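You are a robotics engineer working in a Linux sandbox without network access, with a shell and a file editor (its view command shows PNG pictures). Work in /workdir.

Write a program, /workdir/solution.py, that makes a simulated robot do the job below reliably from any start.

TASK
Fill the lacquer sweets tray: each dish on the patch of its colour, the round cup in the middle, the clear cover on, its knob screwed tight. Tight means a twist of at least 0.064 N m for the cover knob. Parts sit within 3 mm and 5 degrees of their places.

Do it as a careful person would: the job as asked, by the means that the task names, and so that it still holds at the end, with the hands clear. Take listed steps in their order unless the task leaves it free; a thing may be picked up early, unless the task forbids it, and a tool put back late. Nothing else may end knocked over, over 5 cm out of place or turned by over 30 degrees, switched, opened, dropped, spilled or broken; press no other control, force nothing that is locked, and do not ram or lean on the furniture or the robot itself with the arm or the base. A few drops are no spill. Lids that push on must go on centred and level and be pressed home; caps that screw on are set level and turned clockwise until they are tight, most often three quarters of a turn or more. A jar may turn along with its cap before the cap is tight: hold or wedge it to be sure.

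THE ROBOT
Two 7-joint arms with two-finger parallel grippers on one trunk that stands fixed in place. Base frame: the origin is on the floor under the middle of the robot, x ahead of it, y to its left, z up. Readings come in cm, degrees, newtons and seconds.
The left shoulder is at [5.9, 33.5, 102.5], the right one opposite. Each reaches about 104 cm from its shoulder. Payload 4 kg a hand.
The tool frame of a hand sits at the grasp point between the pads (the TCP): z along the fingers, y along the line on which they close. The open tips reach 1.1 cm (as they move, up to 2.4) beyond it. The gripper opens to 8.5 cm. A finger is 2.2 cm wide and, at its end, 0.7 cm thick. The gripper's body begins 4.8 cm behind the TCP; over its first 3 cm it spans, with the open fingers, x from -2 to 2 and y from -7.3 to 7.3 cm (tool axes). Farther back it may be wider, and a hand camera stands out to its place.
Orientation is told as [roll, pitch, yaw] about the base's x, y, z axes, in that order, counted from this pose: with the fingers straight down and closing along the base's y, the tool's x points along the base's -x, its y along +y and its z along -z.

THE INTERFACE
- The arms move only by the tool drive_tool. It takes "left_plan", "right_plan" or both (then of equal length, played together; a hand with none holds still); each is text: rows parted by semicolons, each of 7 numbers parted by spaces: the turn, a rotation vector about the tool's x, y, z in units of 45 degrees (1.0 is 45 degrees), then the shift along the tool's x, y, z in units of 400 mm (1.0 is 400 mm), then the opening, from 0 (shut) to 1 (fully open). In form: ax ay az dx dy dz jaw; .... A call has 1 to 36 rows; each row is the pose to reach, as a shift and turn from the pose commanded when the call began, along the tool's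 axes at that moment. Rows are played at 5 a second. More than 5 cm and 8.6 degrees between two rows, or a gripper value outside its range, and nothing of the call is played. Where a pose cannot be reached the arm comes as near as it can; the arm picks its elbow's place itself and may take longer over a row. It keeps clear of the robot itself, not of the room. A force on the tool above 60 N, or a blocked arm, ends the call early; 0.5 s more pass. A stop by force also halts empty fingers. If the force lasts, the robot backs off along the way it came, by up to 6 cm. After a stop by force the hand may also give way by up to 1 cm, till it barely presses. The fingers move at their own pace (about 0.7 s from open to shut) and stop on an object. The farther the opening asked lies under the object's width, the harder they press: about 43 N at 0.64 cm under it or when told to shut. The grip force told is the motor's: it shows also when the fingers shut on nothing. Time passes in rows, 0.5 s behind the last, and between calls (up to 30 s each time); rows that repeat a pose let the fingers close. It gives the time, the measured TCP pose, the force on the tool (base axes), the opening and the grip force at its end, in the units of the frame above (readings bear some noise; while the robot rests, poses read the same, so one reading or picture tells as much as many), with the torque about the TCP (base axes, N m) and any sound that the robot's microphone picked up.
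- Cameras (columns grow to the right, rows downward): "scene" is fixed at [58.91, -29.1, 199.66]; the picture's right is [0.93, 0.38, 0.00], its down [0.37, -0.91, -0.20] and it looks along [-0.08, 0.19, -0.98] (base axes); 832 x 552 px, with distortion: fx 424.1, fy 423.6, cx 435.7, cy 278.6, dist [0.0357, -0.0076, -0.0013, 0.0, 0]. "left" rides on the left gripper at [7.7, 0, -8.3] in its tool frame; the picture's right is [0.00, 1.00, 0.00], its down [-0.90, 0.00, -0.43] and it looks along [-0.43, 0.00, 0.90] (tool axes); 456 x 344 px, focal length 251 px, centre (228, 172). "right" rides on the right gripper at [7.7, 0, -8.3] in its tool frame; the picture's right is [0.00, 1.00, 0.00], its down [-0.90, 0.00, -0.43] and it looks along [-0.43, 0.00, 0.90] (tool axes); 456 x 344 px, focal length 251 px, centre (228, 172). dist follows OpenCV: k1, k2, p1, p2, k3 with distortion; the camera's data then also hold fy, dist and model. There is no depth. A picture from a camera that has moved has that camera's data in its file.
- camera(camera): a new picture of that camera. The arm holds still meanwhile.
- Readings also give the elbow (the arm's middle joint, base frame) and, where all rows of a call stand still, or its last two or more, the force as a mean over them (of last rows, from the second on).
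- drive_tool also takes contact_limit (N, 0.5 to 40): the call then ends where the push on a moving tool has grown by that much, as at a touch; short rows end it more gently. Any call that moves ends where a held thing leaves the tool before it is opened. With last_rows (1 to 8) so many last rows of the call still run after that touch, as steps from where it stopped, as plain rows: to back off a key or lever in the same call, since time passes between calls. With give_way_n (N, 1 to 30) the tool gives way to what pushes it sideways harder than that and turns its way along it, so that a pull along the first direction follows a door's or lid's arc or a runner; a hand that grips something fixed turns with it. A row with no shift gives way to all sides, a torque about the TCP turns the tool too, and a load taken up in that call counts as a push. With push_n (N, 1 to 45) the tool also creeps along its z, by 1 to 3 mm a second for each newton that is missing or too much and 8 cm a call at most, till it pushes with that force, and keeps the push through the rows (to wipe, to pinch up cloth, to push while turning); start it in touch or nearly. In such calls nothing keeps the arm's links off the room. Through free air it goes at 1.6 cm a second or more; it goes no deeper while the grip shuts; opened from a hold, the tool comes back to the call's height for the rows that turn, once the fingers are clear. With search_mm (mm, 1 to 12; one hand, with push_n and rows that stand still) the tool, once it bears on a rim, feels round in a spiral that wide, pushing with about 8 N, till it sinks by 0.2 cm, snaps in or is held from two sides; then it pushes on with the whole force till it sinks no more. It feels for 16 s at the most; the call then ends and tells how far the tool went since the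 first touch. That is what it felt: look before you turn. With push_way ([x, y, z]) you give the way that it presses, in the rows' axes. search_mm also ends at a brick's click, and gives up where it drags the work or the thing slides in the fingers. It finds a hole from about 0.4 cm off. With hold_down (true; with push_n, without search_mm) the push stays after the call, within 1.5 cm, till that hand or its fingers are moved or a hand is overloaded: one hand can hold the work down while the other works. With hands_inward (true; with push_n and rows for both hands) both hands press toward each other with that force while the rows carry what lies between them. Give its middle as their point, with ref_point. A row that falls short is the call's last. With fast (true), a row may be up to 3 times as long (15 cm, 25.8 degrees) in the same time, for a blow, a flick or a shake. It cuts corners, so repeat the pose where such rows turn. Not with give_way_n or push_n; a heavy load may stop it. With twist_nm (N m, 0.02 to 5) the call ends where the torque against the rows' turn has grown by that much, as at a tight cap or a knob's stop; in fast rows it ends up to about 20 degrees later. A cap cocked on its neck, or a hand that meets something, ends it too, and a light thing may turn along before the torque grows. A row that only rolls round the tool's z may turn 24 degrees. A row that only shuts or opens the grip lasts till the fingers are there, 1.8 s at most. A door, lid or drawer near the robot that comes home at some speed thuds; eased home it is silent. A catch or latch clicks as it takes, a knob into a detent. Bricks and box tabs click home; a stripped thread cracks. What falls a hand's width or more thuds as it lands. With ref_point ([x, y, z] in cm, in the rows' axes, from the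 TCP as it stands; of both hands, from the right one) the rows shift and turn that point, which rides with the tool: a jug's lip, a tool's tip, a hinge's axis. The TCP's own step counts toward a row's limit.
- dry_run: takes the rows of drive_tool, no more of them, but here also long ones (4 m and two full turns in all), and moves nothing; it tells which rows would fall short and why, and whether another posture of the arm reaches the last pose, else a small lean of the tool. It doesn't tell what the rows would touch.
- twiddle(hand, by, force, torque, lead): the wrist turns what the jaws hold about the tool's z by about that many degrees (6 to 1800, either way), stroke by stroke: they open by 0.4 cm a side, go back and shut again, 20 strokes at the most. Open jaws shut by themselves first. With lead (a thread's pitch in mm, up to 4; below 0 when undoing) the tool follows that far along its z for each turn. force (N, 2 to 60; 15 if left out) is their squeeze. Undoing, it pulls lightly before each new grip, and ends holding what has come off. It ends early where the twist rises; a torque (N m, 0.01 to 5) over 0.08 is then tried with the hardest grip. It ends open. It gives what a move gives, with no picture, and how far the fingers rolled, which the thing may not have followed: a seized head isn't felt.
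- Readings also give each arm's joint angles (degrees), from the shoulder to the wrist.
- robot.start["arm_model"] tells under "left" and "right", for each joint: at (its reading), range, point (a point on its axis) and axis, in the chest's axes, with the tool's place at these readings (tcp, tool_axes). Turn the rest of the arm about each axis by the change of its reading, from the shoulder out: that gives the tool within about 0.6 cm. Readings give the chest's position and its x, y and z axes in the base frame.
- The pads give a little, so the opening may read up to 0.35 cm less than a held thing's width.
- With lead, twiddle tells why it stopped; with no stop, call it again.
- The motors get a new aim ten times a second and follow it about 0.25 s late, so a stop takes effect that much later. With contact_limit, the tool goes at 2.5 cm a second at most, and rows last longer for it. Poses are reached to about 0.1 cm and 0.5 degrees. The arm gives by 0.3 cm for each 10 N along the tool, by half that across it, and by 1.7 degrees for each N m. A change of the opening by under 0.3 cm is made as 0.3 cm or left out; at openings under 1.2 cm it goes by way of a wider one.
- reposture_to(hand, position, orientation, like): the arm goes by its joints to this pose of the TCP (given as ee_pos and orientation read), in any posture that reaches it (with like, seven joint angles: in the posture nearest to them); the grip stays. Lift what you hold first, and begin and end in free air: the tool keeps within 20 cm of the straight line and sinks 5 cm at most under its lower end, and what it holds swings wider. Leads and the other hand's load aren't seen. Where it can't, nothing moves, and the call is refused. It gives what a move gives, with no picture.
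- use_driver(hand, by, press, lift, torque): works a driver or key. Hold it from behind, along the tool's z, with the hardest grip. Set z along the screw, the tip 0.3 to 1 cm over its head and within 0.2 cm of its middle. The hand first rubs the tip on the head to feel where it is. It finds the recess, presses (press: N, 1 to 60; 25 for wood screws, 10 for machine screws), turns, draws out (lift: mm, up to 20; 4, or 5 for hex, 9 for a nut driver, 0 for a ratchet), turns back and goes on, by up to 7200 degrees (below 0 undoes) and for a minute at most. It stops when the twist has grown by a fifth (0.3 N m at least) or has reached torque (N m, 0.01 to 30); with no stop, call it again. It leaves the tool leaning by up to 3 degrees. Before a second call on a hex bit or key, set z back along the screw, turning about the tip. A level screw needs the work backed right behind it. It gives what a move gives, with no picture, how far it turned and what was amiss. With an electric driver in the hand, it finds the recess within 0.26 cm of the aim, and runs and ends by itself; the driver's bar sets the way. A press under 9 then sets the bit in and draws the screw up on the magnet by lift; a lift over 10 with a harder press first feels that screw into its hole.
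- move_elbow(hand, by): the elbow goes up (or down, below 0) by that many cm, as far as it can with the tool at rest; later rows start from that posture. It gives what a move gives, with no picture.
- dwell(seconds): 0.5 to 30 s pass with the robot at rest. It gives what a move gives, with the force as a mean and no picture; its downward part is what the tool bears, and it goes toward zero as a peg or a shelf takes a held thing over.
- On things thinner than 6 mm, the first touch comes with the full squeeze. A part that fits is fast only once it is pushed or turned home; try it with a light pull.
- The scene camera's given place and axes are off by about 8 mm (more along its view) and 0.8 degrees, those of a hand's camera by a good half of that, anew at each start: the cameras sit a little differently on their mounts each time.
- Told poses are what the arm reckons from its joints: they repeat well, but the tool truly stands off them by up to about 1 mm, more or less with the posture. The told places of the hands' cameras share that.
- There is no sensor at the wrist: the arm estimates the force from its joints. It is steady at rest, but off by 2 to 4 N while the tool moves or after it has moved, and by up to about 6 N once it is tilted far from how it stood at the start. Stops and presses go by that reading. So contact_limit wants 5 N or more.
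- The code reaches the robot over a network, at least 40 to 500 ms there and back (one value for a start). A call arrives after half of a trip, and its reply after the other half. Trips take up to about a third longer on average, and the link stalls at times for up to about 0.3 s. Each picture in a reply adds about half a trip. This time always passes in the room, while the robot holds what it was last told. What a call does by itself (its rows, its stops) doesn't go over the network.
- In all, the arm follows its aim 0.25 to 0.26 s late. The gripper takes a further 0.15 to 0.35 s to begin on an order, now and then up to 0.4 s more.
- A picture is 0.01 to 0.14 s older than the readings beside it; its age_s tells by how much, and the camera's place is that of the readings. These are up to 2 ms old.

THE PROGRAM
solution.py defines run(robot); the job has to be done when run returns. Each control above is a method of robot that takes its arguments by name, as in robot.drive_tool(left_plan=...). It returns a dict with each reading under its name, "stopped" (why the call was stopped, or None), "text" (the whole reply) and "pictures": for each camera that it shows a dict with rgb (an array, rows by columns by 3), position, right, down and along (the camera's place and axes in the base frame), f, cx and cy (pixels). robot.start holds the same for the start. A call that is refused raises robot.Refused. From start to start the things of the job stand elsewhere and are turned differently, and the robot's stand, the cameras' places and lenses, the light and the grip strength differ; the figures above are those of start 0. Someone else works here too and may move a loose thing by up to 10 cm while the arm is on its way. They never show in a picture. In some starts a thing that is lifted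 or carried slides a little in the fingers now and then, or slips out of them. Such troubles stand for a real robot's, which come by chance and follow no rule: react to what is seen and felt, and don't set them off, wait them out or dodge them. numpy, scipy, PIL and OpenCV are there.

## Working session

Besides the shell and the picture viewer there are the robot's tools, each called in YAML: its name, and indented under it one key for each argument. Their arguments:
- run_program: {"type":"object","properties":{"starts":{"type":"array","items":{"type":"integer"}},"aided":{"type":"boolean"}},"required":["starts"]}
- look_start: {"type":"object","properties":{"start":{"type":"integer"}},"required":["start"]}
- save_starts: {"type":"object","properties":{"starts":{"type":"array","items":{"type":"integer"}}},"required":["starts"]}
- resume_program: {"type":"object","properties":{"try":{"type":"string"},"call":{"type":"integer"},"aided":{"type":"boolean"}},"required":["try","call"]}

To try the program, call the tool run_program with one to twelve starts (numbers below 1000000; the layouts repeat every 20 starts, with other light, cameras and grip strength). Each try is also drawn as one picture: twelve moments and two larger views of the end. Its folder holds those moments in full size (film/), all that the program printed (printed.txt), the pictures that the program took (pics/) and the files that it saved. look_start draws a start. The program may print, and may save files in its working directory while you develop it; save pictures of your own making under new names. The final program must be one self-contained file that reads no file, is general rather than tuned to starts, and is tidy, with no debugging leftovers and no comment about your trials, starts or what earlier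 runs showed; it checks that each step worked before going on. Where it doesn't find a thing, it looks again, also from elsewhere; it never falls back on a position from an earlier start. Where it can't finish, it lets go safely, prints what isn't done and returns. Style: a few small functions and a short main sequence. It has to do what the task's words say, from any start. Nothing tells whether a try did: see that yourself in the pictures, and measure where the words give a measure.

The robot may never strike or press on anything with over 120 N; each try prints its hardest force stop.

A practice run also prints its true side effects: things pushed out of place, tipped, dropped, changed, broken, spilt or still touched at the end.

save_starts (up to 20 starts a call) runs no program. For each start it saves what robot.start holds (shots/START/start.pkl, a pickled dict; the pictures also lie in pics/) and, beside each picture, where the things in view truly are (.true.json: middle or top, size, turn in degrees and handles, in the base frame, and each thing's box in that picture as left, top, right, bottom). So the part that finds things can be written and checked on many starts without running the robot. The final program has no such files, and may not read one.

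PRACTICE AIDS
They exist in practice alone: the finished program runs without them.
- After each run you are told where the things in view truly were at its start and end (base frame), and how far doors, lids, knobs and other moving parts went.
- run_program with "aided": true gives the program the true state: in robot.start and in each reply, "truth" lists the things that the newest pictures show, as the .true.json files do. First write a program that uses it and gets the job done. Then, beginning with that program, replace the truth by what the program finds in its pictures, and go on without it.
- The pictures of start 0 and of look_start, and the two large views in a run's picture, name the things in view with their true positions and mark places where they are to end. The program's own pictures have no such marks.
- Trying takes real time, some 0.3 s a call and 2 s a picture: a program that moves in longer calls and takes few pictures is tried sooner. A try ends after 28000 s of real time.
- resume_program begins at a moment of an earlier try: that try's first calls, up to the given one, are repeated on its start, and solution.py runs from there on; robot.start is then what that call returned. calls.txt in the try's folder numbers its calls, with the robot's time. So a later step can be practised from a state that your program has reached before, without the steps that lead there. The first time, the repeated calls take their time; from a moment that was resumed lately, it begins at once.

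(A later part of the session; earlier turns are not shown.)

```bash
cd /workdir && cat src/a_geometry.py src/b_vision.py
```

```text
"""Fill the lacquer sweets tray, put its cover on and screw the knob tight.

Each hand calibrates its camera on the tray. Parts are found by fitting their outlines to the hand
cameras' pictures: before each grip, in the hand, and again after they are set down.
Lengths are in cm and angles in degrees. A pose is a 4x4 matrix; a thing's origin is under its middle.
"""
import contextlib
import itertools
from collections import namedtuple
from operator import itemgetter

import cv2
import numpy as np
from numpy.linalg import inv, norm
from scipy import ndimage
from scipy.optimize import least_squares
from scipy.spatial import cKDTree
from scipy.spatial.transform import Rotation

TABLE = 82.0        # height of the table top
FLOOR = 0.8         # the tray's floor, and the ledge that bears the cover, over the table
BOSS = 5.27         # the brass disc that bears the knob, over the cover's foot
STUD = 6.0          # the tip of the threaded stud, over the cover's foot
MID = 5.73          # from the tray's middle to the middle of a dish
PIVOT = 1.5         # the height of the axis about which a fallen thing is stood up
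SURE = .55          # the share of a thing's edges that must agree with a close view
PATCHES = ('red', 'yellow', 'green', 'pink', 'blue', 'purple')      # anticlockwise round the tray
COLOURS = {         # hue, its spread, and chroma, with the table taken as white
    'red': (1, 12, .55), 'yellow': (46, 9, .65), 'green': (127, 28, .30), 'pink': (336, 16, .35),
    'blue': (222, 18, .48), 'purple': (268, 20, .38), 'brass': (36, 12, .30), 'date': (13, 14, .18)}


class Trouble(Exception):
    """A step cannot be done."""


# ---------------------------------------------------------------- poses

DOWN = np.diag([-1., 1, -1, 1])     # the tool's axes with the fingers straight down


def frame(shift=(0, 0, 0), turn=(0, 0, 0)):
    pose = np.eye(4)
    pose[:3, :3] = cv2.Rodrigues(np.radians(np.array(turn, float)))[0]
    pose[:3, 3] = shift
    return pose


def upright(x, y, z, yaw=0.):
    return frame((x, y, z), (0, 0, yaw))


def apply(pose, points):
    return np.asarray(points) @ pose[:3, :3].T + pose[:3, 3]


def raised(pose, height):
    return upright(0, 0, height) @ pose


def turn_of(pose):
    return Rotation.from_matrix(pose[:3, :3]).as_rotvec(degrees=True)


def yaw_of(pose):
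    return np.degrees(np.arctan2(pose[1, 0] - pose[0, 1], pose[0, 0] + pose[1, 1]))


def tilt_of(pose):
    return np.degrees(np.arccos(np.clip(pose[2, 2], -1, 1)))


def apart(pose, other):
    """The level distance between two poses."""
    return norm(pose[:2, 3] - other[:2, 3])


def wrap(angle):
    return (angle + 180) % 360 - 180


def unit(vectors):
    return vectors / norm(vectors, axis=-1, keepdims=True)


# ---------------------------------------------------------------- shapes

# Points on an outline, with the colour on their left. An edge shows only while the wall under or
# over it faces the camera by a cosine between low and high.
Edges = namedtuple('Edges', 'at along colour low high')
RIM, FOOT, PAINTED = (-1, .05), (.25, 1), (-1, 1)


def arc(radius, start=0, end=360, count=48):
    angles = np.radians(np.linspace(start, end, count + 1))
    return radius * np.c_[np.cos(angles), np.sin(angles)]


def sector(inner, outer, gap, kept=np.s_[1:-1]):
    """The four sides of a sixth of a ring, set in by gap from the dividing lines; as a rule without the corners."""
    near, far = (30 - np.degrees(np.arcsin(gap / radius)) for radius in (inner, outer))
    back, front = arc(outer, -far, far, 22), arc(inner, near, -near, 8)
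    sides = [back, np.linspace(back[-1], front[0], 17), front, np.linspace(front[-1], back[0], 17)]
    return [side[kept] - (MID, 0) for side in sides]


def outline(lines, height, colour, facing, hole=False):
    lines = [line[::-1] if hole else line for line in lines]
    at = np.vstack([(line[1:] + line[:-1]) / 2 for line in lines])
    along = unit(np.vstack([np.diff(line, axis=0) for line in lines]))
    full = lambda value: np.full(len(at), value)
    return Edges(np.c_[at, full(height)], np.c_[along, full(0)], full(colour), *map(full, facing))


def join(*parts):
    return Edges(*map(np.concatenate, zip(*parts)))


def moved(edges, pose):
    return edges._replace(at=apply(pose, edges.at), along=edges.along @ pose[:3, :3].T)


def only(edges, chosen):
    return Edges(*(column[chosen] for column in edges))


def prism(points, low, high):
    return np.vstack([np.c_[points, np.full(len(points), z)] for z in np.linspace(low, high, int(high - low) + 2)])


class Thing:
    """edges: what is fitted; key: the height of the edges searched for; body: points on its surface;
    width and grip: where the pads hold it, and their tips' height over its foot;
    seat: its place in the tray; rest: its pose in the tray, while it sits on its seat;
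    leans: the ways in which it can lie once it has been touched."""

    def __init__(self, name, edges, key, body, width=None, grip=None, seat=None, is_round=True):
        self.name, self.edges, self.key, self.body, self.opaque = name, edges, key, body, body
        self.width, self.grip, self.seat, self.is_round = width, grip, seat, is_round
        self.pose, self.rest, self.lean, self.leans, self.touched = None, None, 0, (0,), False

    radius = property(lambda self: norm(self.body[:, :2], axis=1).max())
    height = property(lambda self: self.body[:, 2].max())
    sure = property(lambda self: SURE if self.radius > 6 else SURE + .2)

    def lay(self, lean):
        return self

    def seen_from(self, eye):
        return self.edges

    def credit(self, view, pose):
        return 1.


class Tippy(Thing):
    """A thing that can fall over: a stack of level rings. Its outline is their silhouette, or its mouth if it
    stands upright and has one. The pads turn it back about the x axis of its hinge (x, y, z, yaw)."""

    def __init__(self, name, colour, stack, hinge, leans, width, grip, seat=None, mouth=None):
        super().__init__(name, None, None, None, seat=seat)
        self.colour, self.stack, self.hinge, self.leans = colour, stack, np.array(hinge), leans
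        self.standing, self.mouth = (width, grip), mouth
        self.lay(0)

    def lay(self, lean):
        """Take it to lean by this much, its top toward +y."""
        hinge = upright(*self.hinge * np.sign([abs(lean), lean, abs(lean), lean]))
        rings = apply(frame(turn=(-lean, 0, 0)) @ inv(hinge), self.stack)
        self.lean, self.rings = lean, rings - (0, 0, rings[..., 2].min())
        self.body = self.opaque = self.rings.reshape(-1, 3)
        self.edges, self.is_round = self.seen_from(np.array([0, .01, 99])), lean % 180 == self.hinge[3] == 0
        self.key = self.edges.at[0, 2]
        self.width, self.grip = (np.ptp(self.body[:, 0]), PIVOT - .6) if lean else self.standing
        return self

    def seen_from(self, eye):
        if self.mouth and not self.lean:
            return self.mouth
        middle = self.body.mean(axis=0)
        way = unit(eye - middle)
        plane = frame(middle, unit(np.cross((0, 0, 1), way)) * np.degrees(np.arccos(way[2])))
        local, mask = apply(inv(plane), self.rings), np.zeros((800, 800), np.uint8)
        spots = local[..., :2] / (1 - local[..., 2:] / norm(eye - middle)) * 50 + 400
        for pair in zip(spots, spots[1:]):
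            cv2.fillConvexPoly(mask, cv2.convexHull(np.vstack(pair).round().astype(np.int32)), 1)
        contour = cv2.findContours(mask, cv2.RETR_EXTERNAL, cv2.CHAIN_APPROX_NONE)[0][0][::-7, 0]
        return moved(outline([(contour - 400) / 50], 0, self.colour, PAINTED), plane)

    def credit(self, view, pose):
        """The end that faces the camera must be hollow if it is the mouth, and plain if it is the foot."""
        if not (self.mouth and self.touched):
            return 1.
        foot, mouth = apply(pose, self.rings[[0, -1]])
        for end, other in ((foot, mouth), (mouth, foot)):
            if unit(view.eye[:3, 3] - end.mean(axis=0)) @ unit(end[0] - other[0]) > .15:
                return 1. if view.hollow(end) == (end is mouth) else .3
        return .85


class Knob(Tippy):
    def credit(self, view, pose):
        """Brass is duller than an orange fruit of the same size."""
        inside = apply(pose, (self.rings + self.body.mean(axis=0)) / 2)
        return 1. if np.median(sample(view.saturation, view.project(inside))) < .62 else .3


def seat_of(colour):
    return upright(0, 0, FLOOR, 60 * PATCHES.index(colour)) @ upright(MID, 0, 0)


def make_dish(colour):
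    outer, inner = sector(3.11, 8.55, .26), sector(3.40, 8.26, .55)
    mouth = join(outline(outer, 3., colour, RIM), outline(inner, 3., colour, RIM, hole=True))
    stack = prism(np.vstack(sector(3.11, 8.55, .26, np.s_[::2])), 0, 3.).reshape(5, -1, 3)
    return Tippy(colour + ' dish', colour, stack, (-.29, .9, 1.5, 30), (0, 90, -90, 180), 5.64, 1.6, seat_of(colour), mouth)


def make_cup():
    mouth = join(outline([arc(2.88)], 4.4, 'white', RIM), outline([arc(2.57)], 4.4, 'date', FOOT),
                 outline([arc(2.57)], 4.4, 'white', (.1, 1), hole=True))
    stack = prism(arc(2.88, count=24)[1:], 0, 4.4).reshape(-1, 24, 3)
    return Tippy('cup', 'china', stack, (0, 0, 2.2, 0), (0, 90, -90, 180), 5.8, 3.25, upright(0, 0, FLOOR), mouth)


def make_knob():
    profile = (1.1, 0), (1.1, .2), (.6, .55), (.6, 1.), (1.49, 1.45), (1.49, 2.6), (1.1, 2.9), (0, 3.05)
    stack = [np.c_[arc(radius, count=24)[1:], np.full(24, z)] for radius, z in profile]
    return Knob('knob', 'brass', stack, (0, 0, 2., 0), (0, 73, 90, 180), 2.95, .9)


def make_cover():
    outer, inner, disc = [arc(9.45, count=64)], [arc(9.09, count=64)], [arc(1.37)]
    edges = join(outline(outer, .55, 'brass', RIM), outline(outer, .1, 'brass', (.05, 1)),
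                 outline(inner, .1, 'brass', (.05, 1), hole=True), outline(inner, .55, 'brass', RIM, hole=True),
                 outline([arc(9.41, count=96)], 3.7, 'glass', (-.35, .05)),
                 outline(disc, BOSS, 'brass', RIM), outline(disc, 4.81, 'brass', (.05, 1)))
    boss = prism(arc(1.4, count=12), 4.8, STUD)
    body = np.vstack([prism(arc(9.4), 0, 3.8), prism(arc(7, count=24), 4.7, 4.7), prism(arc(4, count=16), 5, 5), boss])
    cover = Thing('cover', edges, .3, body, 2.95, BOSS + 1.3, upright(0, 0, FLOOR))
    cover.opaque = boss[boss[:, 2] < BOSS + .2]
    return cover


def add_knob(cover, knob):
    """From now on the knob is the cover's handle."""
    on_stud = upright(0, 0, BOSS + .2)
    head = join(outline([arc(1.52)], 2.58, 'brass', RIM), outline([arc(1.48)], 1.45, 'brass', (.05, .35)))
    cover.edges = join(only(cover.edges, cover.edges.at[:, 2] < 4), moved(head, on_stud))
    cover.opaque = apply(on_stud, knob.lay(0).body)
    cover.body = np.vstack([cover.body, cover.opaque])


def tray_edges(dishes):
    """The tray's outline, its bare patches, and the rims of the dishes that are in it."""
    parts = [outline([arc(9.68, count=96)], .75, 'black', (-.4, .15)), outline([arc(9., count=96)], 1.93, 'black', (-1, -.6)),
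             outline([arc(9.68, count=96)], .05, 'black', (.45, 1))]
    for colour, dish in zip(PATCHES, dishes):
        patch = outline(sector(3.96, 7.8, .77), .05, colour, PAINTED)
        parts.append(moved(patch, dish.seat) if dish.rest is None else moved(dish.edges, dish.rest))
    return join(*parts)


def make_tray(dishes):
    body = np.vstack([prism(arc(9.5), 0, 2.), prism(arc(6.5, count=24), 0, FLOOR), prism(arc(2.5, count=12), 0, FLOOR)])
    return Thing('tray', tray_edges(dishes), FLOOR, body, is_round=False)


# ---------------------------------------------------------------- seeing

FLAT = (9, 9, 0, 0, 0, 90)          # how freely a fit may shift and turn a thing that stands on a known level
HELD = (9, 9, 1.5, .3, .3, 90)      # ... one that may have slid between the pads
LOOSE = (9, 9, 1.5, 15, 15, 90)     # ... and one that may lie anyhow


def tip_length(width):
    """How far the finger tips reach beyond the TCP at this opening."""
    return np.sqrt(5.71 ** 2 - (width / 2 - .49) ** 2) - 3.25


def finger_hulls(width):
    pad = [(1.1, 0, 0), (1.1, .8, 0), (1.1, 1.4, 2), (1.1, 0, 4), (1.1, 1.6, 4)]
    link = [(1.5, 1, 3.6), (1.5, 3, 4.6), (2, 4.5, 7.2), (2, -.5, 7), (1.5, 0, 4)]
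    return [np.array([(front * x, side * (width / 2 + y), z - tip_length(width)) for x, y, z in part for front in (-1, 1)])
            for part in (pad, link) for side in (-1, 1)]


def sample(image, spots):
    spots = spots.astype(np.float32)
    return cv2.remap(image, spots[..., 0], spots[..., 1], cv2.INTER_LINEAR)


class View:
    """A picture from a hand's camera, white-balanced on the table."""

    def __init__(self, picture, hand):
        rgb = cv2.GaussianBlur(picture['rgb'].astype(np.float32), (0, 0), .6)
        bright = rgb.max(axis=2)
        pale = (rgb.min(axis=2) > .7 * bright) & (bright > .5 * np.percentile(bright, 95))
        self.rgb = rgb / (np.median(rgb[pale], axis=0) if pale.any() else np.float32(160))
        self.hue, self.saturation, self.value = cv2.split(cv2.cvtColor(self.rgb, cv2.COLOR_RGB2HSV))
        self.chroma = self.saturation * self.value
        self.focal, self.centre = picture['f'], np.array([picture['cx'], picture['cy']]) - .5
        self.tool, self.eye, self.width, self.layers = hand.pose, hand.pose @ hand.camera, hand.width, {}

    def project(self, points):
        local = (points - self.eye[:3, 3]) @ self.eye[:3, :3]
        return local[..., :2] / np.maximum(local[..., 2:], .5) * self.focal + self.centre

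    def likeness(self, colour):
        """How strongly each pixel shows a colour: about 1 on it, 0 off it."""
        if colour not in self.layers:
            if colour == 'black':
                layer = np.clip(1.5 - 1.6 * self.value - 2 * self.chroma, 0, 1)
            elif colour == 'glass':
                layer = np.clip(2.2 - 2 * self.value - 6 * self.chroma, 0, 1.2)
            elif colour == 'white':
                layer = np.clip(self.value - 2 * self.chroma, 0, 1.5) ** 3
            elif colour == 'china':
                layer = np.clip(self.value - self.chroma, 0, 1.2) ** 8
            else:
                hue, spread, chroma = COLOURS[colour]
                strength = self.chroma / chroma
                layer = np.exp(-(wrap(self.hue - hue) / spread) ** 2) * np.clip(np.minimum(strength, 3.2 - 1.2 * strength), 0, 1.2)
            self.layers[colour] = layer.astype(np.float32)
        return self.layers[colour]

    def hollow(self, ring):
        """Whether the inside of a ring differs in colour from its rim."""
        middle = ring.mean(axis=0)
        rim, *inside = colours = sample(self.rgb, self.project(middle + np.multiply.outer((.93, .7, .4), ring - middle)))
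        shown = colours.any(axis=2).all(axis=0)
        return shown.any() and np.median((norm(inside - rim, axis=2) / (norm(rim, axis=1) + .05))[:, shown]) > .11

    def cover_heights(self, things):
        """For each pixel, the height under which the fingers or these things may hide what is there."""
        heights = np.zeros(self.value.shape, np.float32)
        hulls = sorted((apply(thing.pose, thing.opaque) for thing in things), key=lambda hull: hull[:, 2].max())
        tops = [hull[:, 2].max() - .4 for hull in hulls] + [999] * 4
        for hull, top in zip(hulls + [apply(self.tool, hull) for hull in finger_hulls(self.width)], tops):
            cv2.fillConvexPoly(heights, cv2.convexHull(self.project(hull).round().astype(np.int32)), float(top))
        heights[[0, -1]] = heights[:, [0, -1]] = 999
        return cv2.dilate(heights, np.ones((7, 7)))


def shows(edges, view, heights):
    """Which of these edges (in the base frame) face the camera, and which of those are in plain sight."""
    facing = (np.cross(edges.along, (0, 0, 1)) * unit(view.eye[:3, 3] - edges.at)).sum(axis=1)
    facing = (facing >= edges.low) & (facing <= edges.high)
    column, row = np.clip(view.project(edges.at).round(), 0, np.array(heights.shape[::-1]) - 1).astype(int).T
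    return facing, facing & (edges.at[:, 2] > heights[row, column])


def match(edges, view, reach):
    """Search reach pixels across each edge for its step in colour: the spots, their normals, and which were found."""
    spots = view.project(edges.at)
    normals = unit(view.project(edges.at + .01 * edges.along) - spots)[:, ::-1] * (-1, 1)
    steps = np.arange(-int(2 * reach) - 4, int(2 * reach) + 5) / 2
    scan = spots[:, None] + normals[:, None] * steps[:, None]
    rgb, like = sample(view.rgb, scan), np.zeros(scan.shape[:2], np.float32)
    for colour in np.unique(edges.colour):
        like[edges.colour == colour] = sample(view.likeness(colour), scan[edges.colour == colour])
    slope = norm(rgb[:, 5:-1] - rgb[:, 1:-5], axis=2) + np.maximum(like[:, 1:-5] - like[:, 5:-1], 0)
    before, here, after = slope[:, :-2], slope[:, 1:-1], slope[:, 2:]
    inside, outside, steps = like[:, 1:-7], like[:, 7:-1], steps[4:-4]
    good = (here >= before) & (here > after) & (here > .04) & (inside > 1.25 * outside + .08)
    merit = good * np.sqrt(here * np.abs(inside - outside)) * np.exp(-(steps / reach) ** 2)
    best = np.arange(len(spots)), merit.argmax(axis=1)
    between = .25 * (before - after)[best] / np.minimum((before - 2 * here + after)[best], -1e-6)
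    return spots + normals * (steps[best[1]] + np.clip(between, -.5, .5))[:, None], normals, good[best]


def fit(view, thing, start, heights, freedom=FLAT, reach=.5):
    """Fit a thing's edges to a view from a pose within reach cm: the pose, and the share of edges that agree."""
    freedom = np.array(freedom, float) * (1, 1, 1, 1, 1, not thing.is_round)
    free, change = np.flatnonzero(freedom), np.zeros(6)
    posed = lambda change: start @ frame(change[:3], change[3:])
    pixels = view.focal / norm(start[:3, 3] - view.eye[:3, 3])
    for radius in np.geomspace(max(reach * pixels, 2.), 2., 7):
        edges = thing.seen_from(apply(inv(posed(change)), view.eye[:3, 3]))
        facing, seen = shows(moved(edges, posed(change)), view, heights)
        if seen.sum() < max(15, .25 * facing.sum()):
            return start, 0.
        edges = only(edges, seen)
        spots, normals, found = match(moved(edges, posed(change)), view, radius)
        misses = lambda change: ((view.project(apply(posed(change), edges.at)) - spots) * normals).sum(axis=1)
        slopes = np.array([misses(change + .01 * np.eye(6)[k]) - misses(change) for k in free]).T / .01
        for _ in range(3):
            weighted = slopes.T * found / (1 + (misses(change) / (.25 * radius)) ** 2)
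            stiffness = 2. / freedom[free] ** 2
            change[free] -= np.linalg.solve(weighted @ slopes + np.diag(stiffness), weighted @ misses(change) + stiffness * change[free])
    agree = found & (np.abs(misses(change)) < max(.9, .07 * pixels))
    groups = [agree[edges.colour == colour] for colour in np.unique(edges.colour)]
    shares = [max(group.mean(), .03) for group in groups if len(group) >= 8] or [.03]
    in_sight = min(1, seen.sum() / facing.sum() + .4)
    return posed(change), np.exp(np.mean(np.log(shares))) * in_sight * thing.credit(view, posed(change))


def guesses(view, thing, level, count=4, cell=.2):
    """The likeliest poses of a thing standing on a level: its outline matched against the view seen from above."""
    middle = view.eye[:3, 3] + view.eye[:3, 2] * (level - view.eye[2, 3]) / view.eye[2, 2]
    span = np.arange(-1, 1, cell / (view.eye[2, 3] - level)) * (view.eye[2, 3] - level)
    grid = np.stack(np.meshgrid(middle[0] + span, middle[1] + span, [level + thing.key], indexing='ij'), -1)[:, :, 0]
    edges = only(thing.edges, np.abs(thing.edges.at[:, 2] - thing.key) < .3)
    layers = {colour: cv2.GaussianBlur(sample(view.likeness(colour), view.project(grid)), (0, 0), .7) for colour in set(edges.colour)}
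    half, peaks = int(thing.radius / cell) + 6, []
    nearness = 1 if thing.pose is None else .3 + 1 / (1 + (norm(grid[..., :2] - thing.pose[:2, 3], axis=2) / 12) ** 2)
    for yaw in np.arange(0, 360, 360 if thing.is_round else 8):
        turned, response = moved(edges, upright(0, 0, 0, yaw)), 0
        for colour, layer in layers.items():
            part, kernel = only(turned, turned.colour == colour), np.zeros((2 * half + 1,) * 2, np.float32)
            for offset, weight in ((.12, 1), (-.3, -1)):
                spots = (part.at + offset * np.cross((0, 0, 1), part.along))[:, :2] / cell + half
                np.add.at(kernel, tuple(spots.round().astype(int).T), weight)
            response = response + nearness * cv2.filter2D(layer, -1, kernel, borderType=cv2.BORDER_CONSTANT)
        tops = np.argwhere((response == cv2.dilate(response, np.ones((9, 9)))) & (response > max(.5 * response.max(), 3)))
        peaks += [(response[i, j], *grid[i, j, :2], yaw) for i, j in tops]
    chosen = []
    for _, x, y, yaw in sorted(peaks, reverse=True)[:200]:
        if all(np.hypot(x - a, y - b) > .8 or abs(wrap(yaw - c)) > 20 for a, b, c in chosen):
            chosen.append((x, y, yaw))
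    return [upright(x, y, level, yaw) for x, y, yaw in chosen[:count]]
```

```bash
cd /workdir && cat src/c_hand.py src/d_table.py
```

```text
# ---------------------------------------------------------------- the hands

SLACK = 1.0         # how much wider than a thing the fingers open


def between(start, goal, turn=None, step=2.5):
    """Poses a row apart from start to goal, turning about the vertical by turn, or else the short way."""
    turn = wrap(yaw_of(goal) - yaw_of(start)) if turn is None else turn
    lean, shift = turn_of(goal @ upright(0, 0, 0, -turn) @ inv(start)), goal[:3, 3] - start[:3, 3]
    count = 1 + int(max(norm(shift) / step, (abs(turn) + norm(lean)) / 7.5))
    axes = frame(turn=turn_of(start))
    return [frame(start[:3, 3] + share * shift, share * lean) @ axes @ upright(0, 0, 0, share * turn)
            for share in np.arange(1, count + 1) / count]


def hand_points(width):
    """Points on the underside of a hand: fingers, body, camera and wrist."""
    fingers = [(x, side * (width / 2 + y), z - tip_length(width))
               for x in (-1, 1) for side in (-1, 1) for y, z in ((.4, 0), (1., 1.2), (1.4, 3))]
    body = [(x, y, 4.8) for x in (-2, 2) for y in np.linspace(-7.3, 7.3, 7)]
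    camera = [(x, y, 6.5) for x in (-10, -7.5, -5, 4) for y in np.linspace(-4.5, 4.5, 5)]
    wrist = [(4.5, y, z) for y in (-3, 3) for z in (10, 14, 18)]
    return np.array(fingers + body + camera + wrist)


class Hand:
    """One arm. Its pose has z up, y along the jaws and the camera toward -x; aim is the pose last commanded."""

    def __init__(self, robot, side):
        self.robot, self.side, self.sign = robot, side, 1 if side == 'left' else -1
        self.shoulder = frame(np.add(robot.start['chest position'], robot.start['arm_model'][side]['point'][1]))
        self.read(robot.start)
        picture, eye = robot.start['pictures'][side], np.eye(4)
        eye[:3] = np.transpose([picture[key] for key in ('right', 'down', 'along', 'position')])
        self.camera = inv(self.pose) @ frame(eye[:3, 3], turn_of(eye))
        self.aim, self.opening, self.load, self.hold = self.pose, 8.5, None, None

    def read(self, reply):
        axes = Rotation.from_euler('xyz', reply[self.side + '_orientation'], degrees=True)
        self.pose = frame(reply[self.side + '_ee_pos'], axes.as_rotvec(degrees=True))
        self.width, self.squeeze, self.stopped = reply[self.side + '_width'], reply[self.side + '_grasp_force'], reply['stopped']
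        self.twist, self.joints = reply[self.side + '_wrist_torque'][2], reply[self.side + '_joint angles']
        roughly = 170 - self.joints[6]
        self.wound = roughly + wrap(self.winding(self.pose) - roughly)

    def bearing(self, pose):
        x, y = pose[:2, 3] - self.shoulder[:2, 3]
        return np.degrees(np.arctan2(y, x))

    def winding(self, pose):
        """How far the wrist is wound at a pose; its joint allows 0 to 360 degrees."""
        return self.sign * (yaw_of(pose) - self.bearing(pose)) % 360

    def station(self, x, y, z, wound):
        """The nearest level pose in reach, with the wrist wound so far."""
        way = np.array([x, y]) - self.shoulder[:2, 3]
        spot = upright(*(self.shoulder[:2, 3] + unit(way) * min(norm(way), np.interp(z, (92, 104, 112), (70.4, 64, 57)))), z)
        return spot @ upright(0, 0, 0, self.bearing(spot) + self.sign * wound)

    def placing(self, goal):
        """The pose that brings the load to a goal. A load held far from level is left so."""
        return goal @ inv(self.hold if tilt_of(self.hold) < 8 else upright(*self.hold[:3, 3], yaw_of(self.hold)))

    def reposture(self, goal):
        """Go to a level pose by the joints, into the posture that leaves each of them most room."""
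        with contextlib.suppress(self.robot.Refused):
            self.read(self.robot.reposture_to(hand=self.side, position=goal[:3, 3].tolist(), orientation=[0, 0, float(yaw_of(goal))],
                                              like=[0, 10, 20, 90, 0, 80, 165]))
            self.aim = self.pose

    def play(self, rows, **guards):
        """Play rows of (turn, shift) in the hand's axes, and notice if the load is gone."""
        plan = ';'.join(' '.join(f'{value:.5f}' for value in (*(DOWN[:3, :3] @ turn / 45), *(DOWN[:3, :3] @ shift / 40), self.opening / 8.5))
                        for turn, shift in rows)
        try:
            self.read(self.robot.drive_tool(**{self.side + '_plan': plan}, **guards))
        except self.robot.Refused as refusal:
            raise Trouble(f'a move was refused: {refusal}')
        self.aim = self.aim @ frame(*rows[-1][::-1])
        error = inv(self.aim) @ self.pose
        trust = 1 if self.stopped or norm(error[:3, 3]) > .25 or norm(turn_of(error)) > 1.5 else .25
        self.aim = self.aim @ frame(trust * error[:3, 3], trust * turn_of(error))
        if self.load:
            self.load.pose = self.pose @ self.hold
            if self.squeeze < 6:
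                lost, self.load = self.load, None
                raise Trouble(f'the {lost.name} slipped out of the fingers')

    def follow(self, path, **guards):
        for first in range(0, len(path), 20):
            steps = [inv(self.aim) @ pose for pose in path[first:first + 20]]
            self.play([(turn_of(step), step[:3, 3]) for step in steps], **guards)
            if self.stopped:
                break

    def move(self, goal, step=2., **guards):
        self.follow(between(self.aim, goal, step=step), **guards)

    def rise(self, height):
        self.move(self.aim @ upright(0, 0, height))

    def roll(self, angle, pace=24., wait=0, **guards):
        """Turn clockwise about the fingers' axis; gives how far it went."""
        before, shares = self.wound, np.linspace(0, 1, int(abs(angle) / pace) + 2)[1:]
        self.play([((0, 0, -angle * share), (0, 0, 0)) for share in np.r_[np.zeros(wait), shares]], **guards)
        return self.sign * (before - self.wound)

    def set_jaws(self, opening):
        self.opening = opening
        self.play([((0, 0, 0), (0, 0, 0))])

    def grip(self, thing):
        opening = self.opening
        self.set_jaws(thing.width - .9)
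        if self.squeeze < 10 or not -.45 < self.width - thing.width < .45 + tilt_of(thing.pose) / 25:
            self.set_jaws(opening)
            raise Trouble(f'the fingers missed the {thing.name}')
        self.load, self.hold = thing, inv(self.pose) @ thing.pose

    def release(self):
        thing, self.load = self.load, None
        self.set_jaws(min(max(self.width, thing.width) + SLACK, 8.5))


# ---------------------------------------------------------------- the table

class Table:
    """The hands, the things of the job, and the space that anything else on the table may fill."""

    def __init__(self, robot):
        self.robot, self.hands = robot, [Hand(robot, 'left'), Hand(robot, 'right')]
        self.dishes = [make_dish(colour) for colour in PATCHES]
        self.tray, self.cup, self.cover, self.knob = make_tray(self.dishes), make_cup(), make_cover(), make_knob()
        self.things = [self.tray, *self.dishes, self.cup, self.cover, self.knob]
        self.cells = np.moveaxis(np.mgrid[10:100, -80:80, TABLE:TABLE + 22], 0, -1)
        self.solid, self.mapped = np.ones(self.cells.shape[:3], bool), False

    def others(self, *left_out):
        return [thing for thing in self.things if thing.pose is not None and thing not in left_out]

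    def carve(self, view):
        """Whatever lies between the camera and bare table is empty."""
        bare = (view.value > .62) & (view.chroma < .13) & (view.cover_heights(self.others()) == 0)
        spots = view.project(self.cells).reshape(len(self.cells), -1, 2)
        self.solid &= sample(cv2.erode(bare.astype(np.float32), np.ones((3, 3))), spots).reshape(self.solid.shape) < .9

    def top(self):
        """Which cells lie on the table top."""
        labels = ndimage.label(~self.solid[..., 0])[0]
        bare = np.argwhere(labels == np.bincount(labels[labels > 0]).argmax())
        inside = cv2.fillConvexPoly(np.zeros(labels.shape, np.uint8), cv2.convexHull(bare[:, ::-1].astype(np.int32)), 1)
        return inside > 0

    def obstacles(self, *left_out):
        """A search tree over everything that stands on the table."""
        clouds = [apply(thing.pose, thing.body) for thing in self.others(*left_out)]
        if self.mapped:
            standing = np.logical_and.accumulate(self.solid, axis=2) & ndimage.binary_erosion(self.top(), iterations=2)[..., None]
            clouds.append(self.cells[ndimage.binary_dilation(standing, np.ones((3, 3, 1)))])
        return cKDTree(np.vstack(clouds + [np.zeros((1, 3))]))

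    def clear_under(self, thing):
        """A thing of the job explains the cells that it stands on."""
        cloud = cKDTree(apply(thing.pose, np.vstack([thing.body * share for share in np.linspace(0, 1, 8)]))[:, :2])
        self.solid[cloud.query(self.cells[:, :, 0, :2])[0] < 1.5] = False

    def look(self, hand):
        picture = self.robot.camera(camera=hand.side)['pictures'][hand.side]
        view = View(picture, hand)
        if self.mapped:
            self.carve(view)
        return view

    def level_at(self, thing, pose):
        """The height of what bears a thing at a pose: the cover under a dropped knob, the tray's floor, or the table."""
        if thing is self.knob and self.cover.pose is not None and apart(pose, self.cover.pose) < self.cover.radius:
            return TABLE + np.interp(apart(pose, self.cover.pose), (1.1, 1.4, 4, 7, 9.4), (STUD - .15, BOSS, 5, 4.7, 3.8))
        in_tray = thing is not self.tray and self.tray.pose is not None and apart(pose, self.tray.pose) < 8
        return TABLE + FLOOR * in_tray

    def on_top(self, pose):
        return not self.mapped or norm(self.cells[self.top()][:, 0, :2] - pose[:2, 3], axis=1).min() < 2

    def hiding(self, view, thing):
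        """What may hide this thing in a view. The tray hides nothing that stands in it."""
        return view.cover_heights(self.others(thing, self.tray))

    def refit(self, view, thing, start, heights):
        """The best pose near start: standing on the level there or, if that fits far better, lying anyhow."""
        standing = upright(*start[:2, 3], self.level_at(thing, start), yaw_of(start))
        pose, score = fit(view, thing, standing, heights, reach=.8)
        if thing is self.tray and not self.mapped:      # an uncalibrated camera misjudges its distance
            return pose, fit(view, thing, pose, heights, LOOSE)[1]
        if score < .8 and thing not in (self.tray, self.knob) and thing.pose is not None and apart(start, thing.pose) < 15:
            loose, loose_score = fit(view, thing, start, heights, LOOSE, .8)
            if loose_score > max(score + .2, SURE) and loose[2, 3] > standing[2, 3] - .15:
                return loose, loose_score
        return pose, score

    def search(self, view, thing):
        """The best pose and its score: near the last pose, else on the table, else on top of something."""
        self.tray.edges, heights = tray_edges(self.dishes), self.hiding(view, thing)
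        best = (None, 0.) if thing.pose is None else self.refit(view, thing, thing.pose, heights)
        for level in (0,) if thing.pose is None else (0, BOSS if thing is self.knob else 2.5):
            if best[1] < thing.sure:
                starts = filter(self.on_top, guesses(view, thing, TABLE + level))
                best = max([best] + [self.refit(view, thing, start, heights) for start in starts], key=itemgetter(1))
        return best

    def spot(self, view, thing, enough=SURE):
        """Take a thing's pose from a view, if it shows there; gives its score, or 0."""
        before, leans = thing.lean, thing.leans if thing.touched else (0,)
        pose, score, lean = max(((*self.search(view, thing.lay(lean)), lean) for lean in leans), key=itemgetter(1))
        if score < enough:
            thing.lay(before)
            return 0.
        self.put(thing.lay(lean), pose)
        return score

    def rest_of(self, view, thing):
        """How clearly a view shows a thing by its seat, and its pose in the tray, or None if it is off the seat."""
        seat = self.tray.pose @ thing.seat
        pose, score = self.refit(view, thing, seat, self.hiding(view, thing))
        off = inv(seat) @ pose
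        if thing.lean or norm(off[:3, 3]) > .28 or tilt_of(off) > 2.5 or abs(yaw_of(off)) > 4:
            return score - .1, None
        return score, thing.seat @ off

    def put(self, thing, pose):
        thing.pose = pose
        if thing is self.tray:
            for part in self.things:
                if part.rest is not None:
                    part.pose = pose @ part.rest
```

```bash
cd /workdir && cat src/e_travel.py src/f_job.py
```

```text
# ---------------------------------------------------------------- getting about

def routes(hand, goal, height):
    """Level ways to a goal, no lower than height, that differ in where the wrist is turned."""
    wound = hand.wound + wrap(hand.winding(goal) - hand.wound)
    wound = wound if -3 < wound < 363 else hand.winding(goal)
    start, end = (np.r_[pose[:2, 3], max(pose[2, 3], height)] for pose in (hand.pose, goal))
    for via in (end, start, (start + end) / 2, (start + end) / 2 - (8, 0, 0), (start + end) / 2 - (16, 0, 0)):
        stops = [(*start, hand.wound), (*via, hand.wound), (*via, wound), (*end, wound)]
        poses = [hand.station(*stop) for stop in stops]
        turns = np.diff([hand.bearing(pose) + hand.sign * stop[3] for pose, stop in zip(poses, stops)])
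        yield poses[:1] + [pose for leg in zip(poses, poses[1:], turns) for pose in between(*leg)]


def travel(table, hand, goal):
    """Go to a pose in free air by the lowest way that keeps clear of everything."""
    other = table.hands[hand.side == 'left']
    if apart(hand.pose, goal) > 3 and apart(goal, parking(hand)) > 3:
        park(table, other)
    points = hand_points(max(hand.width, hand.opening))
    if hand.load:
        points = np.vstack([points, apply(hand.hold, hand.load.body[hand.load.body[:, 2] < .1])])
    obstacles = table.obstacles(hand.load)
    room = lambda path: obstacles.query([apply(pose, points) for pose in path], distance_upper_bound=1.3)[0].min()
    heights = TABLE - points[:, 2].min() + np.r_[4:8:.5, 8:19:2]
    paths = (path for height in heights for path in routes(hand, goal, height))
    path = next((path for path in paths if room(path) > 1.2), None) or next(routes(hand, goal, heights[-1]))
    if path[0][2, 3] > hand.pose[2, 3] + .2:
        hand.move(path[0])
    hand.follow(between(hand.aim, path[0]) + path[1:])
    if hand.stopped or apart(hand.pose, path[-1]) > 1.5:
        raise Trouble(f'the {hand.side} hand did not get through')
    if norm(hand.pose[:3, 3] - goal[:3, 3]) > .3:
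        hand.move(goal, contact_limit=10)


def parking(hand):
    return hand.station(40, 44 * hand.sign, 108, 15)


def park(table, hand):
    if norm(hand.pose[:3, 3] - parking(hand)[:3, 3]) > 3:
        travel(table, hand, parking(hand))


def nearest_hand(table, *poses):
    return min(table.hands, key=lambda hand: max(apart(hand.shoulder, pose) for pose in poses))


def reaches(hand, pose):
    return apart(hand.shoulder, pose) < 70.4


def sweep(table, stops=((45, 22, 20), (52, 25, 100), (58, 25, 180), (52, 45, 150), (40, 44, 15), (32, 8, 20))):
    """Views of the table from many sides."""
    for hand in table.hands:
        for x, y, wound in stops:
            travel(table, hand, hand.station(x, y * hand.sign, 106, wound))
            yield table.look(hand)


def overhead(table, thing):
    """Views from above the place where a thing was last."""
    if thing.pose is not None:
        hand = min(table.hands, key=lambda hand: apart(hand.pose, thing.pose) + 99 * (not reaches(hand, thing.pose)) - 50 * bool(hand.load))
        for height, turn in ((99, 0), (104, 0), (100, 120), (100, 120)):
            travel(table, hand, hand.station(*thing.pose[:2, 3], height, 5 + (np.clip(hand.wound - 5, 0, 349) + turn) % 350))
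            yield table.look(hand)


def find(table, thing):
    """Look for a thing where it was last, then all over the table, till it is seen for sure or no view is left."""
    best = 0.
    for view in itertools.chain(overhead(table, thing), sweep(table)):
        best = table.spot(view, thing, max(best, SURE - .1)) or best
        if best >= thing.sure:
            break
    if not best:
        raise Trouble(f'the {thing.name} was not found')


def review(table, *things):
    """Look whether these things sit on their seats in the tray. The clearest view of each decides."""
    verdicts = dict.fromkeys(things, (SURE - .05, None))
    for view in overhead(table, table.tray):
        if table.spot(view, table.tray, SURE - .1):
            verdicts = {thing: max(verdicts[thing], table.rest_of(view, thing), key=itemgetter(0)) for thing in things}
        if all(score >= thing.sure and rest is not None for thing, (score, rest) in verdicts.items()):
            break
    for thing in things:
        thing.rest = verdicts[thing][1]
    table.put(table.tray, table.tray.pose)
    return all(thing.rest is not None for thing in things)


def calibrate(table, hand):
    """Find how the hand's camera truly sits, from views of the tray all round; gives the views."""
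    tray, views, sights = table.tray, [], []
    for shift, wound in (((-3, 5, 19), 10), ((0, -5, 12), 10), ((-4, 0, 12), 100), ((0, 5, 12), 190), ((0, -5, 19), 190)):
        travel(table, hand, hand.station(*tray.pose[:3, 3] + shift, wound))
        views.append(view := table.look(hand))
        if table.spot(view, tray):
            heights = table.hiding(view, tray)
            pose = fit(view, tray, tray.pose, heights, LOOSE)[0]
            points = tray.edges.at[shows(moved(tray.edges, pose), view, heights)[1]]
            sights.append((view, points, view.project(apply(pose, points))))

    def misses(guess):
        for view in views:
            view.eye = view.tool @ hand.camera @ frame(guess[:3], guess[3:6])
        pose = tray.pose @ upright(*guess[6:8], 0, guess[8])
        return np.concatenate([(view.project(apply(pose, points)) - spots).ravel() for view, points, spots in sights] + [guess[:6]])

    result = least_squares(misses, np.zeros(9))
    if len(sights) < 4 or np.std(misses(result.x)) > .6:
        raise Trouble(f'the {hand.side} camera could not be calibrated')
    hand.camera = hand.camera @ frame(result.x[:3], result.x[3:6])
    table.put(tray, tray.pose @ upright(*result.x[6:8], 0, result.x[8]))
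    return views


def survey(table, tray):
    """Calibrate both cameras on the tray, find the things of the job, and map what else stands on the table."""
    first, views, round_tray = [table.look(hand) for hand in table.hands], [], []
    for hand in table.hands:
        if hand.joints[1] < 0:      # with its shoulder swung round backward, an arm cannot reach across
            hand.reposture(parking(hand))
    if not any(table.spot(view, tray) for view in first):
        find(table, tray)
    for hand, view in zip(table.hands, first):
        round_tray += calibrate(table, hand)
        view.eye = view.tool @ hand.camera
        travel(table, hand, hand.station(54, 24 * hand.sign, 104, 130))
        views += [view, table.look(hand)]
        park(table, hand)
        views.append(table.look(hand))
    for thing in table.things[1:]:
        pose, score = max((table.search(view, thing) for view in views), key=itemgetter(1))
        thing.pose = pose if score > .4 else None
    for view in views + round_tray:
        table.carve(view)
    for thing in table.others():
        table.clear_under(thing)
    table.mapped = True
    for thing in table.things:
        if thing.pose is None:
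            find(table, thing)
            table.clear_under(thing)


# ---------------------------------------------------------------- picking and placing

def grip_pose(thing, turn):
    """The level pose of a hand that grips a thing. It reaches deeper round one that lies tilted."""
    x, y, z = apply(thing.pose, (0, 0, thing.grip))
    return upright(x, y, z + tip_length(thing.width) - tilt_of(thing.pose) / 40, yaw_of(thing.pose) + turn)


def best_turn(table, hand, thing, goal):
    """The turn of the hand against a thing that leaves it most room and keeps the wrist off its limits."""
    obstacles, points = table.obstacles(thing), hand_points(hand.opening)

    def cost(turn):
        grip = grip_pose(thing, turn)
        windings = [hand.winding(pose) for pose in ([grip] if thing.is_round else [grip, goal @ upright(0, 0, 0, turn)])]
        crowding = np.exp(-1.5 * obstacles.query(apply(grip, points))[0]).sum()
        return crowding + .3 * sum(abs(wound - 180) > 170 for wound in windings) + abs(windings[0] - hand.wound) / 5000

    return min(range(0, 360, 15) if thing.is_round else (90, 270), key=cost)


def reach_for(table, hand, thing, goal=None):
    """Bring the open fingers round a thing, after a last look from just above it."""
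    for _ in range(6):
        expected, tilt = thing.pose, tilt_of(thing.pose)
        if not reaches(hand, expected) or tilt > 55:
            break
        hand.opening, over = min(thing.width + SLACK + tilt / 25, 8.5), thing.height - thing.grip + 1.5 + tilt / 15
        turn = best_turn(table, hand, thing, goal)
        travel(table, hand, raised(grip_pose(thing, turn), over))
        if not table.spot(table.look(hand), thing, SURE - .1 * bool(thing.lean)):
            find(table, thing)
        elif norm(apply(expected, thing.body) - apply(thing.pose, thing.body), axis=1).max() < .8:
            grip, thing.touched = grip_pose(thing, turn), True
            hand.move(raised(grip, over))
            hand.move(grip, step=.3, contact_limit=7)
            if hand.pose[2, 3] - grip[2, 3] < .3 + tilt / 40:
                return
            hand.rise(over)
    raise Trouble(f'the fingers did not get round the {thing.name}')


def pick(table, hand, thing, goal=None):
    reach_for(table, hand, thing, goal)
    hand.grip(thing)
    thing.rest = None
    hand.rise(1.5)


def look_in_hand(table, hand):
    """Take a view and measure in it how the load sits in the fingers. A tilt must earn its place."""
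    view, thing = table.look(hand), hand.load
    fits = [fit(view, thing, thing.pose, view.cover_heights([]), freedom, reach) for freedom in (HELD, LOOSE) for reach in (.15, .5, 1.2)]
    pose, score = max(fits, key=lambda result: result[1] - .04 * tilt_of(inv(thing.pose) @ result[0]))
    if score > SURE - .05:
        thing.pose, hand.hold = pose, inv(hand.pose) @ pose
    return view


def carry_over(table, hand, goal, height, wound=None):
    """Carry the load to a height over its goal. A round load may arrive turned any way."""
    if not reaches(hand, goal):
        raise Trouble(f'the place for the {hand.load.name} is out of reach')
    pose = hand.placing(raised(goal, height))
    if hand.load.is_round:
        pose = hand.station(*pose[:3, 3], wound or np.clip(hand.wound, 20, 340))
    travel(table, hand, pose)


def lower(hand, goal, height=-.5):
    """Line the load up over its goal and lower it to a height, or till it bears; gives the height that it came to."""
    if hand.load.is_round:
        goal = goal @ upright(0, 0, 0, yaw_of(inv(goal) @ hand.load.pose))
    hand.move(hand.placing(raised(goal, hand.load.pose[2, 3] - goal[2, 3])))
    hand.move(hand.placing(raised(goal, height)), .3 if height > 0 else .12, contact_limit=6)
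    return hand.load.pose[2, 3] - goal[2, 3]


def set_on(table, hand, base, seat, heights, wound=None):
    """Lower the load to its seat on a base, with a look at both from each of these heights; gives by how much it missed."""
    carry_over(table, hand, base.pose @ seat, heights[0], wound)
    for looked_before, height in enumerate((*heights[1:], -.5)):
        expected = base.pose
        if not table.spot(look_in_hand(table, hand), base, SURE - .1) and not looked_before:
            find(table, base)
            return np.inf
        if apart(expected, base.pose) > (.4 if looked_before else 1):
            return np.inf
        above = lower(hand, base.pose @ seat, height)
    return abs(above)


def let_go(hand):
    hand.release()
    hand.rise(5)


def free_spots(table, thing, hands, margin=4, near=30, far=67):
    """Spots of the table that these hands reach, the best first: close to a thing, and with a margin round it."""
    cells = table.cells[:, :, 1]
    room = np.minimum(table.obstacles(thing).query(cells)[0] - thing.radius, margin)
    merit = room - 3 * np.maximum(max(thing.radius + 3, 7) - ndimage.distance_transform_edt(table.top()), 0)
    merit -= .03 * norm(cells - thing.pose[:3, 3], axis=2)
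    for hand in hands:
        distance = norm(cells[..., :2] - hand.shoulder[:2, 3], axis=2)
        merit -= 9 * np.abs(distance - np.clip(distance, near, far))
    return table.cells[:, :, 0].reshape(-1, 3)[np.argsort(-merit, axis=None)]


def set_down(table, hand, spot, wound=None):
    carry_over(table, hand, spot, 4, wound)
    look_in_hand(table, hand)
    lower(hand, spot)
    let_go(hand)


def set_aside(table, hand, *others):
    set_down(table, hand, upright(*free_spots(table, hand.load, (hand, *others))[0], yaw_of(hand.load.pose)))


def take_away(table, thing, *others):
    """Move a thing to a free spot, which these other hands reach too."""
    hand = nearest_hand(table, thing.pose)
    pick(table, hand, thing, thing.pose)
    set_aside(table, hand, *others)


def turn_over(table, hand):
    """Lay a fallen thing at a free spot, take it anew with a leaning hand, and lean the other way by a quarter turn."""
    thing, obstacles, end = hand.load, table.obstacles(hand.load), min(abs(hand.load.lean), 90) - 28

    def leaning(spot, lean, height):
        return spot @ frame((0, 0, PIVOT + height), (0, lean, 0)) @ upright(0, 0, tip_length(thing.width) - .5)

    def room(spot):
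        points = [apply(leaning(spot, lean, 0), hand_points(thing.width + SLACK)) for lean in (-28, end)]
        return min(obstacles.query(np.vstack(points))[0].min(), obstacles.query(spot[:3, 3])[0] - thing.radius - 2, 3)

    places = free_spots(table, thing, [hand], 12, 48, 60)[:400:3]
    spot = max((hand.station(*place, wound) for place in places for wound in (110, 90, 250, 270)), key=room)
    laid = spot @ upright(0, 0, 0, 90 * np.sign(thing.lean))
    set_down(table, hand, laid, hand.winding(spot))
    travel(table, hand, leaning(spot, 0, thing.height + 2.5))
    hand.move(leaning(spot, -28, thing.height + .5))
    hand.move(leaning(spot, -28, 0), .3, contact_limit=7)
    hand.grip(thing)
    hand.move(leaning(spot, -28, 3.5))
    hand.move(leaning(spot, end, 3.5))
    hand.move(leaning(spot, end, -.2), .12, contact_limit=6)
    hand.release()
    hand.move(leaning(spot, end, 8.5))
    hand.move(leaning(spot, 0, 8.5))
    thing.pose = laid


def fetch(table, thing, goal):
    """Pick a thing up, upright and level, with a hand that reaches its goal; gives that hand."""
    for _ in range(5):
        hand = nearest_hand(table, thing.pose, goal)
        if not (reaches(hand, thing.pose) and reaches(hand, goal)):
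            take_away(table, thing, nearest_hand(table, goal))
            continue
        pick(table, hand, thing, goal)
        if tilt_of(hand.hold) > 3:
            set_aside(table, hand)
        elif thing.lean:
            turn_over(table, hand)
        else:
            return hand
    raise Trouble(f'the {thing.name} could not be taken up upright')


def bring(table, thing):
    """Take a thing to its seat in the tray. A finger needs the cup's place to set a dish down."""
    if apart(thing.pose, table.tray.pose @ thing.seat) < .5 and review(table, thing):
        return
    if thing in table.dishes and table.cup.rest is not None:
        take_away(table, table.cup)
    hand = fetch(table, thing, table.tray.pose @ thing.seat)
    if not any(set_on(table, hand, table.tray, thing.seat, (4, 1.6)) < .25 for _ in range(5)):
        raise Trouble(f'the {thing.name} does not go down on its seat')
    let_go(hand)
    if not review(table, thing):
        raise Trouble(f'the {thing.name} is off its seat')


# ---------------------------------------------------------------- the knob

FIRM = .13          # N m: twice the twist that counts as tight


def take_hold(hand, thing):
    """Wind the open hand back round the knob by whole flutes, and grip it."""
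    hand.roll(-30 * round(((180 - hand.wound) * hand.sign + 150) / 30) - 10)
    hand.move(raised(upright(*thing.pose[:3, 3], yaw_of(hand.pose)), thing.grip + tip_length(thing.width)))
    hand.roll(10)       # takes up the wrist's own friction
    hand.grip(thing)


def thread_takes(table, hand):
    """Turn the knob on the stud and raise it a little: if the cover comes with it, lower it again and let go."""
    hand.roll(300, 10, wait=3, push_n=8)
    cover, down = table.cover, hand.pose
    hand.rise(1.7)
    view = table.look(hand)
    pose, score = fit(view, cover, raised(cover.pose, .6), table.hiding(view, cover), LOOSE, .9)
    if score > SURE and pose[2, 3] < cover.pose[2, 3] + .6:
        return False
    hand.move(raised(down, -.3), .15, contact_limit=6)
    let_go(hand)
    if score <= SURE:
        raise Trouble('the cover was not seen under the knob')
    return True


def start_knob(table, knob):
    """Set the knob on the cover's stud, unless it has dropped there, and turn it till its thread has taken."""
    cover, on_stud = table.cover, upright(0, 0, STUD - .18)
    if apart(knob.pose, cover.pose) < cover.radius:
        find(table, cover)
        find(table, knob)
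    sits = apart(knob.pose, cover.pose) < .8
    if sits:
        reach_for(table, hand := nearest_hand(table, knob.pose), knob)
        take_hold(hand, knob)
    else:
        hand = fetch(table, knob, cover.pose)
    for _ in range(5):
        if (sits or set_on(table, hand, cover, on_stud, (3,), 180 + 155 * hand.sign) < .6) and thread_takes(table, hand):
            table.things.remove(knob)
            return add_knob(cover, knob)
        sits = False
    raise Trouble('the knob does not take the thread')


def stroke(hand, cover, angle):
    """Turn the knob clockwise under a push that holds the cover still.
    Gives the twist that the knob bears at the end: what the wrist loses when the fingers open."""
    take_hold(hand, cover)
    hand.roll(angle, 12, wait=3, push_n=10, twist_nm=.25)
    if hand.stopped:
        hand.roll(8, 2, wait=3, push_n=10)
    borne = hand.twist
    hand.release()
    return borne - hand.twist


def screw(table, cover, strokes=3):
    """Turn the knob for so many strokes, or till it has been firm twice running; gives the twist that it bore both times."""
    hand, twists = nearest_hand(table, cover.pose), [0.]
    reach_for(table, hand, cover)
    while len(twists) <= strokes and min(twists[-2:]) < FIRM:
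        twists.append(stroke(hand, cover, 20 if twists[-1] >= FIRM else 300))
    hand.rise(5)
    return min(twists[-2:])


def tighten(table, cover):
    parts = (*table.dishes, table.cup, cover)
    if not review(table, *parts):
        close(table, cover)
    twist = screw(table, cover, 16)
    if twist < FIRM:
        raise Trouble('the knob does not come tight')
    if not review(table, *parts):
        raise Trouble('a part has come off its seat')
    return twist


# ---------------------------------------------------------------- the job

def make_safe(table):
    """Put down whatever is held and lift the hands clear."""
    for hand in table.hands:
        if hand.load:
            set_aside(table, hand)
        elif hand.pose[2, 3] < TABLE + 12:
            hand.rise(5)


def attempt(table, step, thing):
    """Do a step, and after any trouble look for the thing and begin the step anew."""
    for again in range(5):
        try:
            if again:
                make_safe(table)
                find(table, thing)
            return step(table, thing)
        except Trouble as trouble:
            print('Trouble:', trouble)
    raise Trouble(f'gave up on the {thing.name}')


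def fill(table):
    """Bring the dishes and then the cup, till all are seen on their seats together."""
    parts = sorted(table.dishes, key=lambda dish: dish.pose[1, 3]) + [table.cup]
    for _ in range(3):
        for part in parts:
            if part.rest is None:
                attempt(table, bring, part)
        if review(table, *parts):
            return
    raise Trouble('the tray does not stay filled')


def close(table, cover):
    """Put the cover on the filled tray. If it has fallen on the tray, take it off first."""
    if apart(cover.pose, table.tray.pose) < 2 * cover.radius:
        take_away(table, cover)
    fill(table)
    bring(table, cover)


def withdraw(table):
    for _ in range(3):
        with contextlib.suppress(Trouble):
            make_safe(table)
            return [park(table, hand) for hand in table.hands]


def run(robot):
    table = Table(robot)
    try:
        attempt(table, survey, table.tray)
        fill(table)
        attempt(table, start_knob, table.knob)
        attempt(table, screw, table.cover)
        attempt(table, close, table.cover)
        twist = attempt(table, tighten, table.cover)
        print(f'Done: the tray is filled and covered, and the knob bore a twist of {twist:.2f} N m.')
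    except Trouble as trouble:
        missing = [thing.name for thing in (*table.dishes, table.cup, table.cover) if thing.rest is None]
        print(f'Not done, {trouble}. Not in place: {", ".join(missing) or "nothing"}. The knob is not known to be tight.')
    withdraw(table)
```

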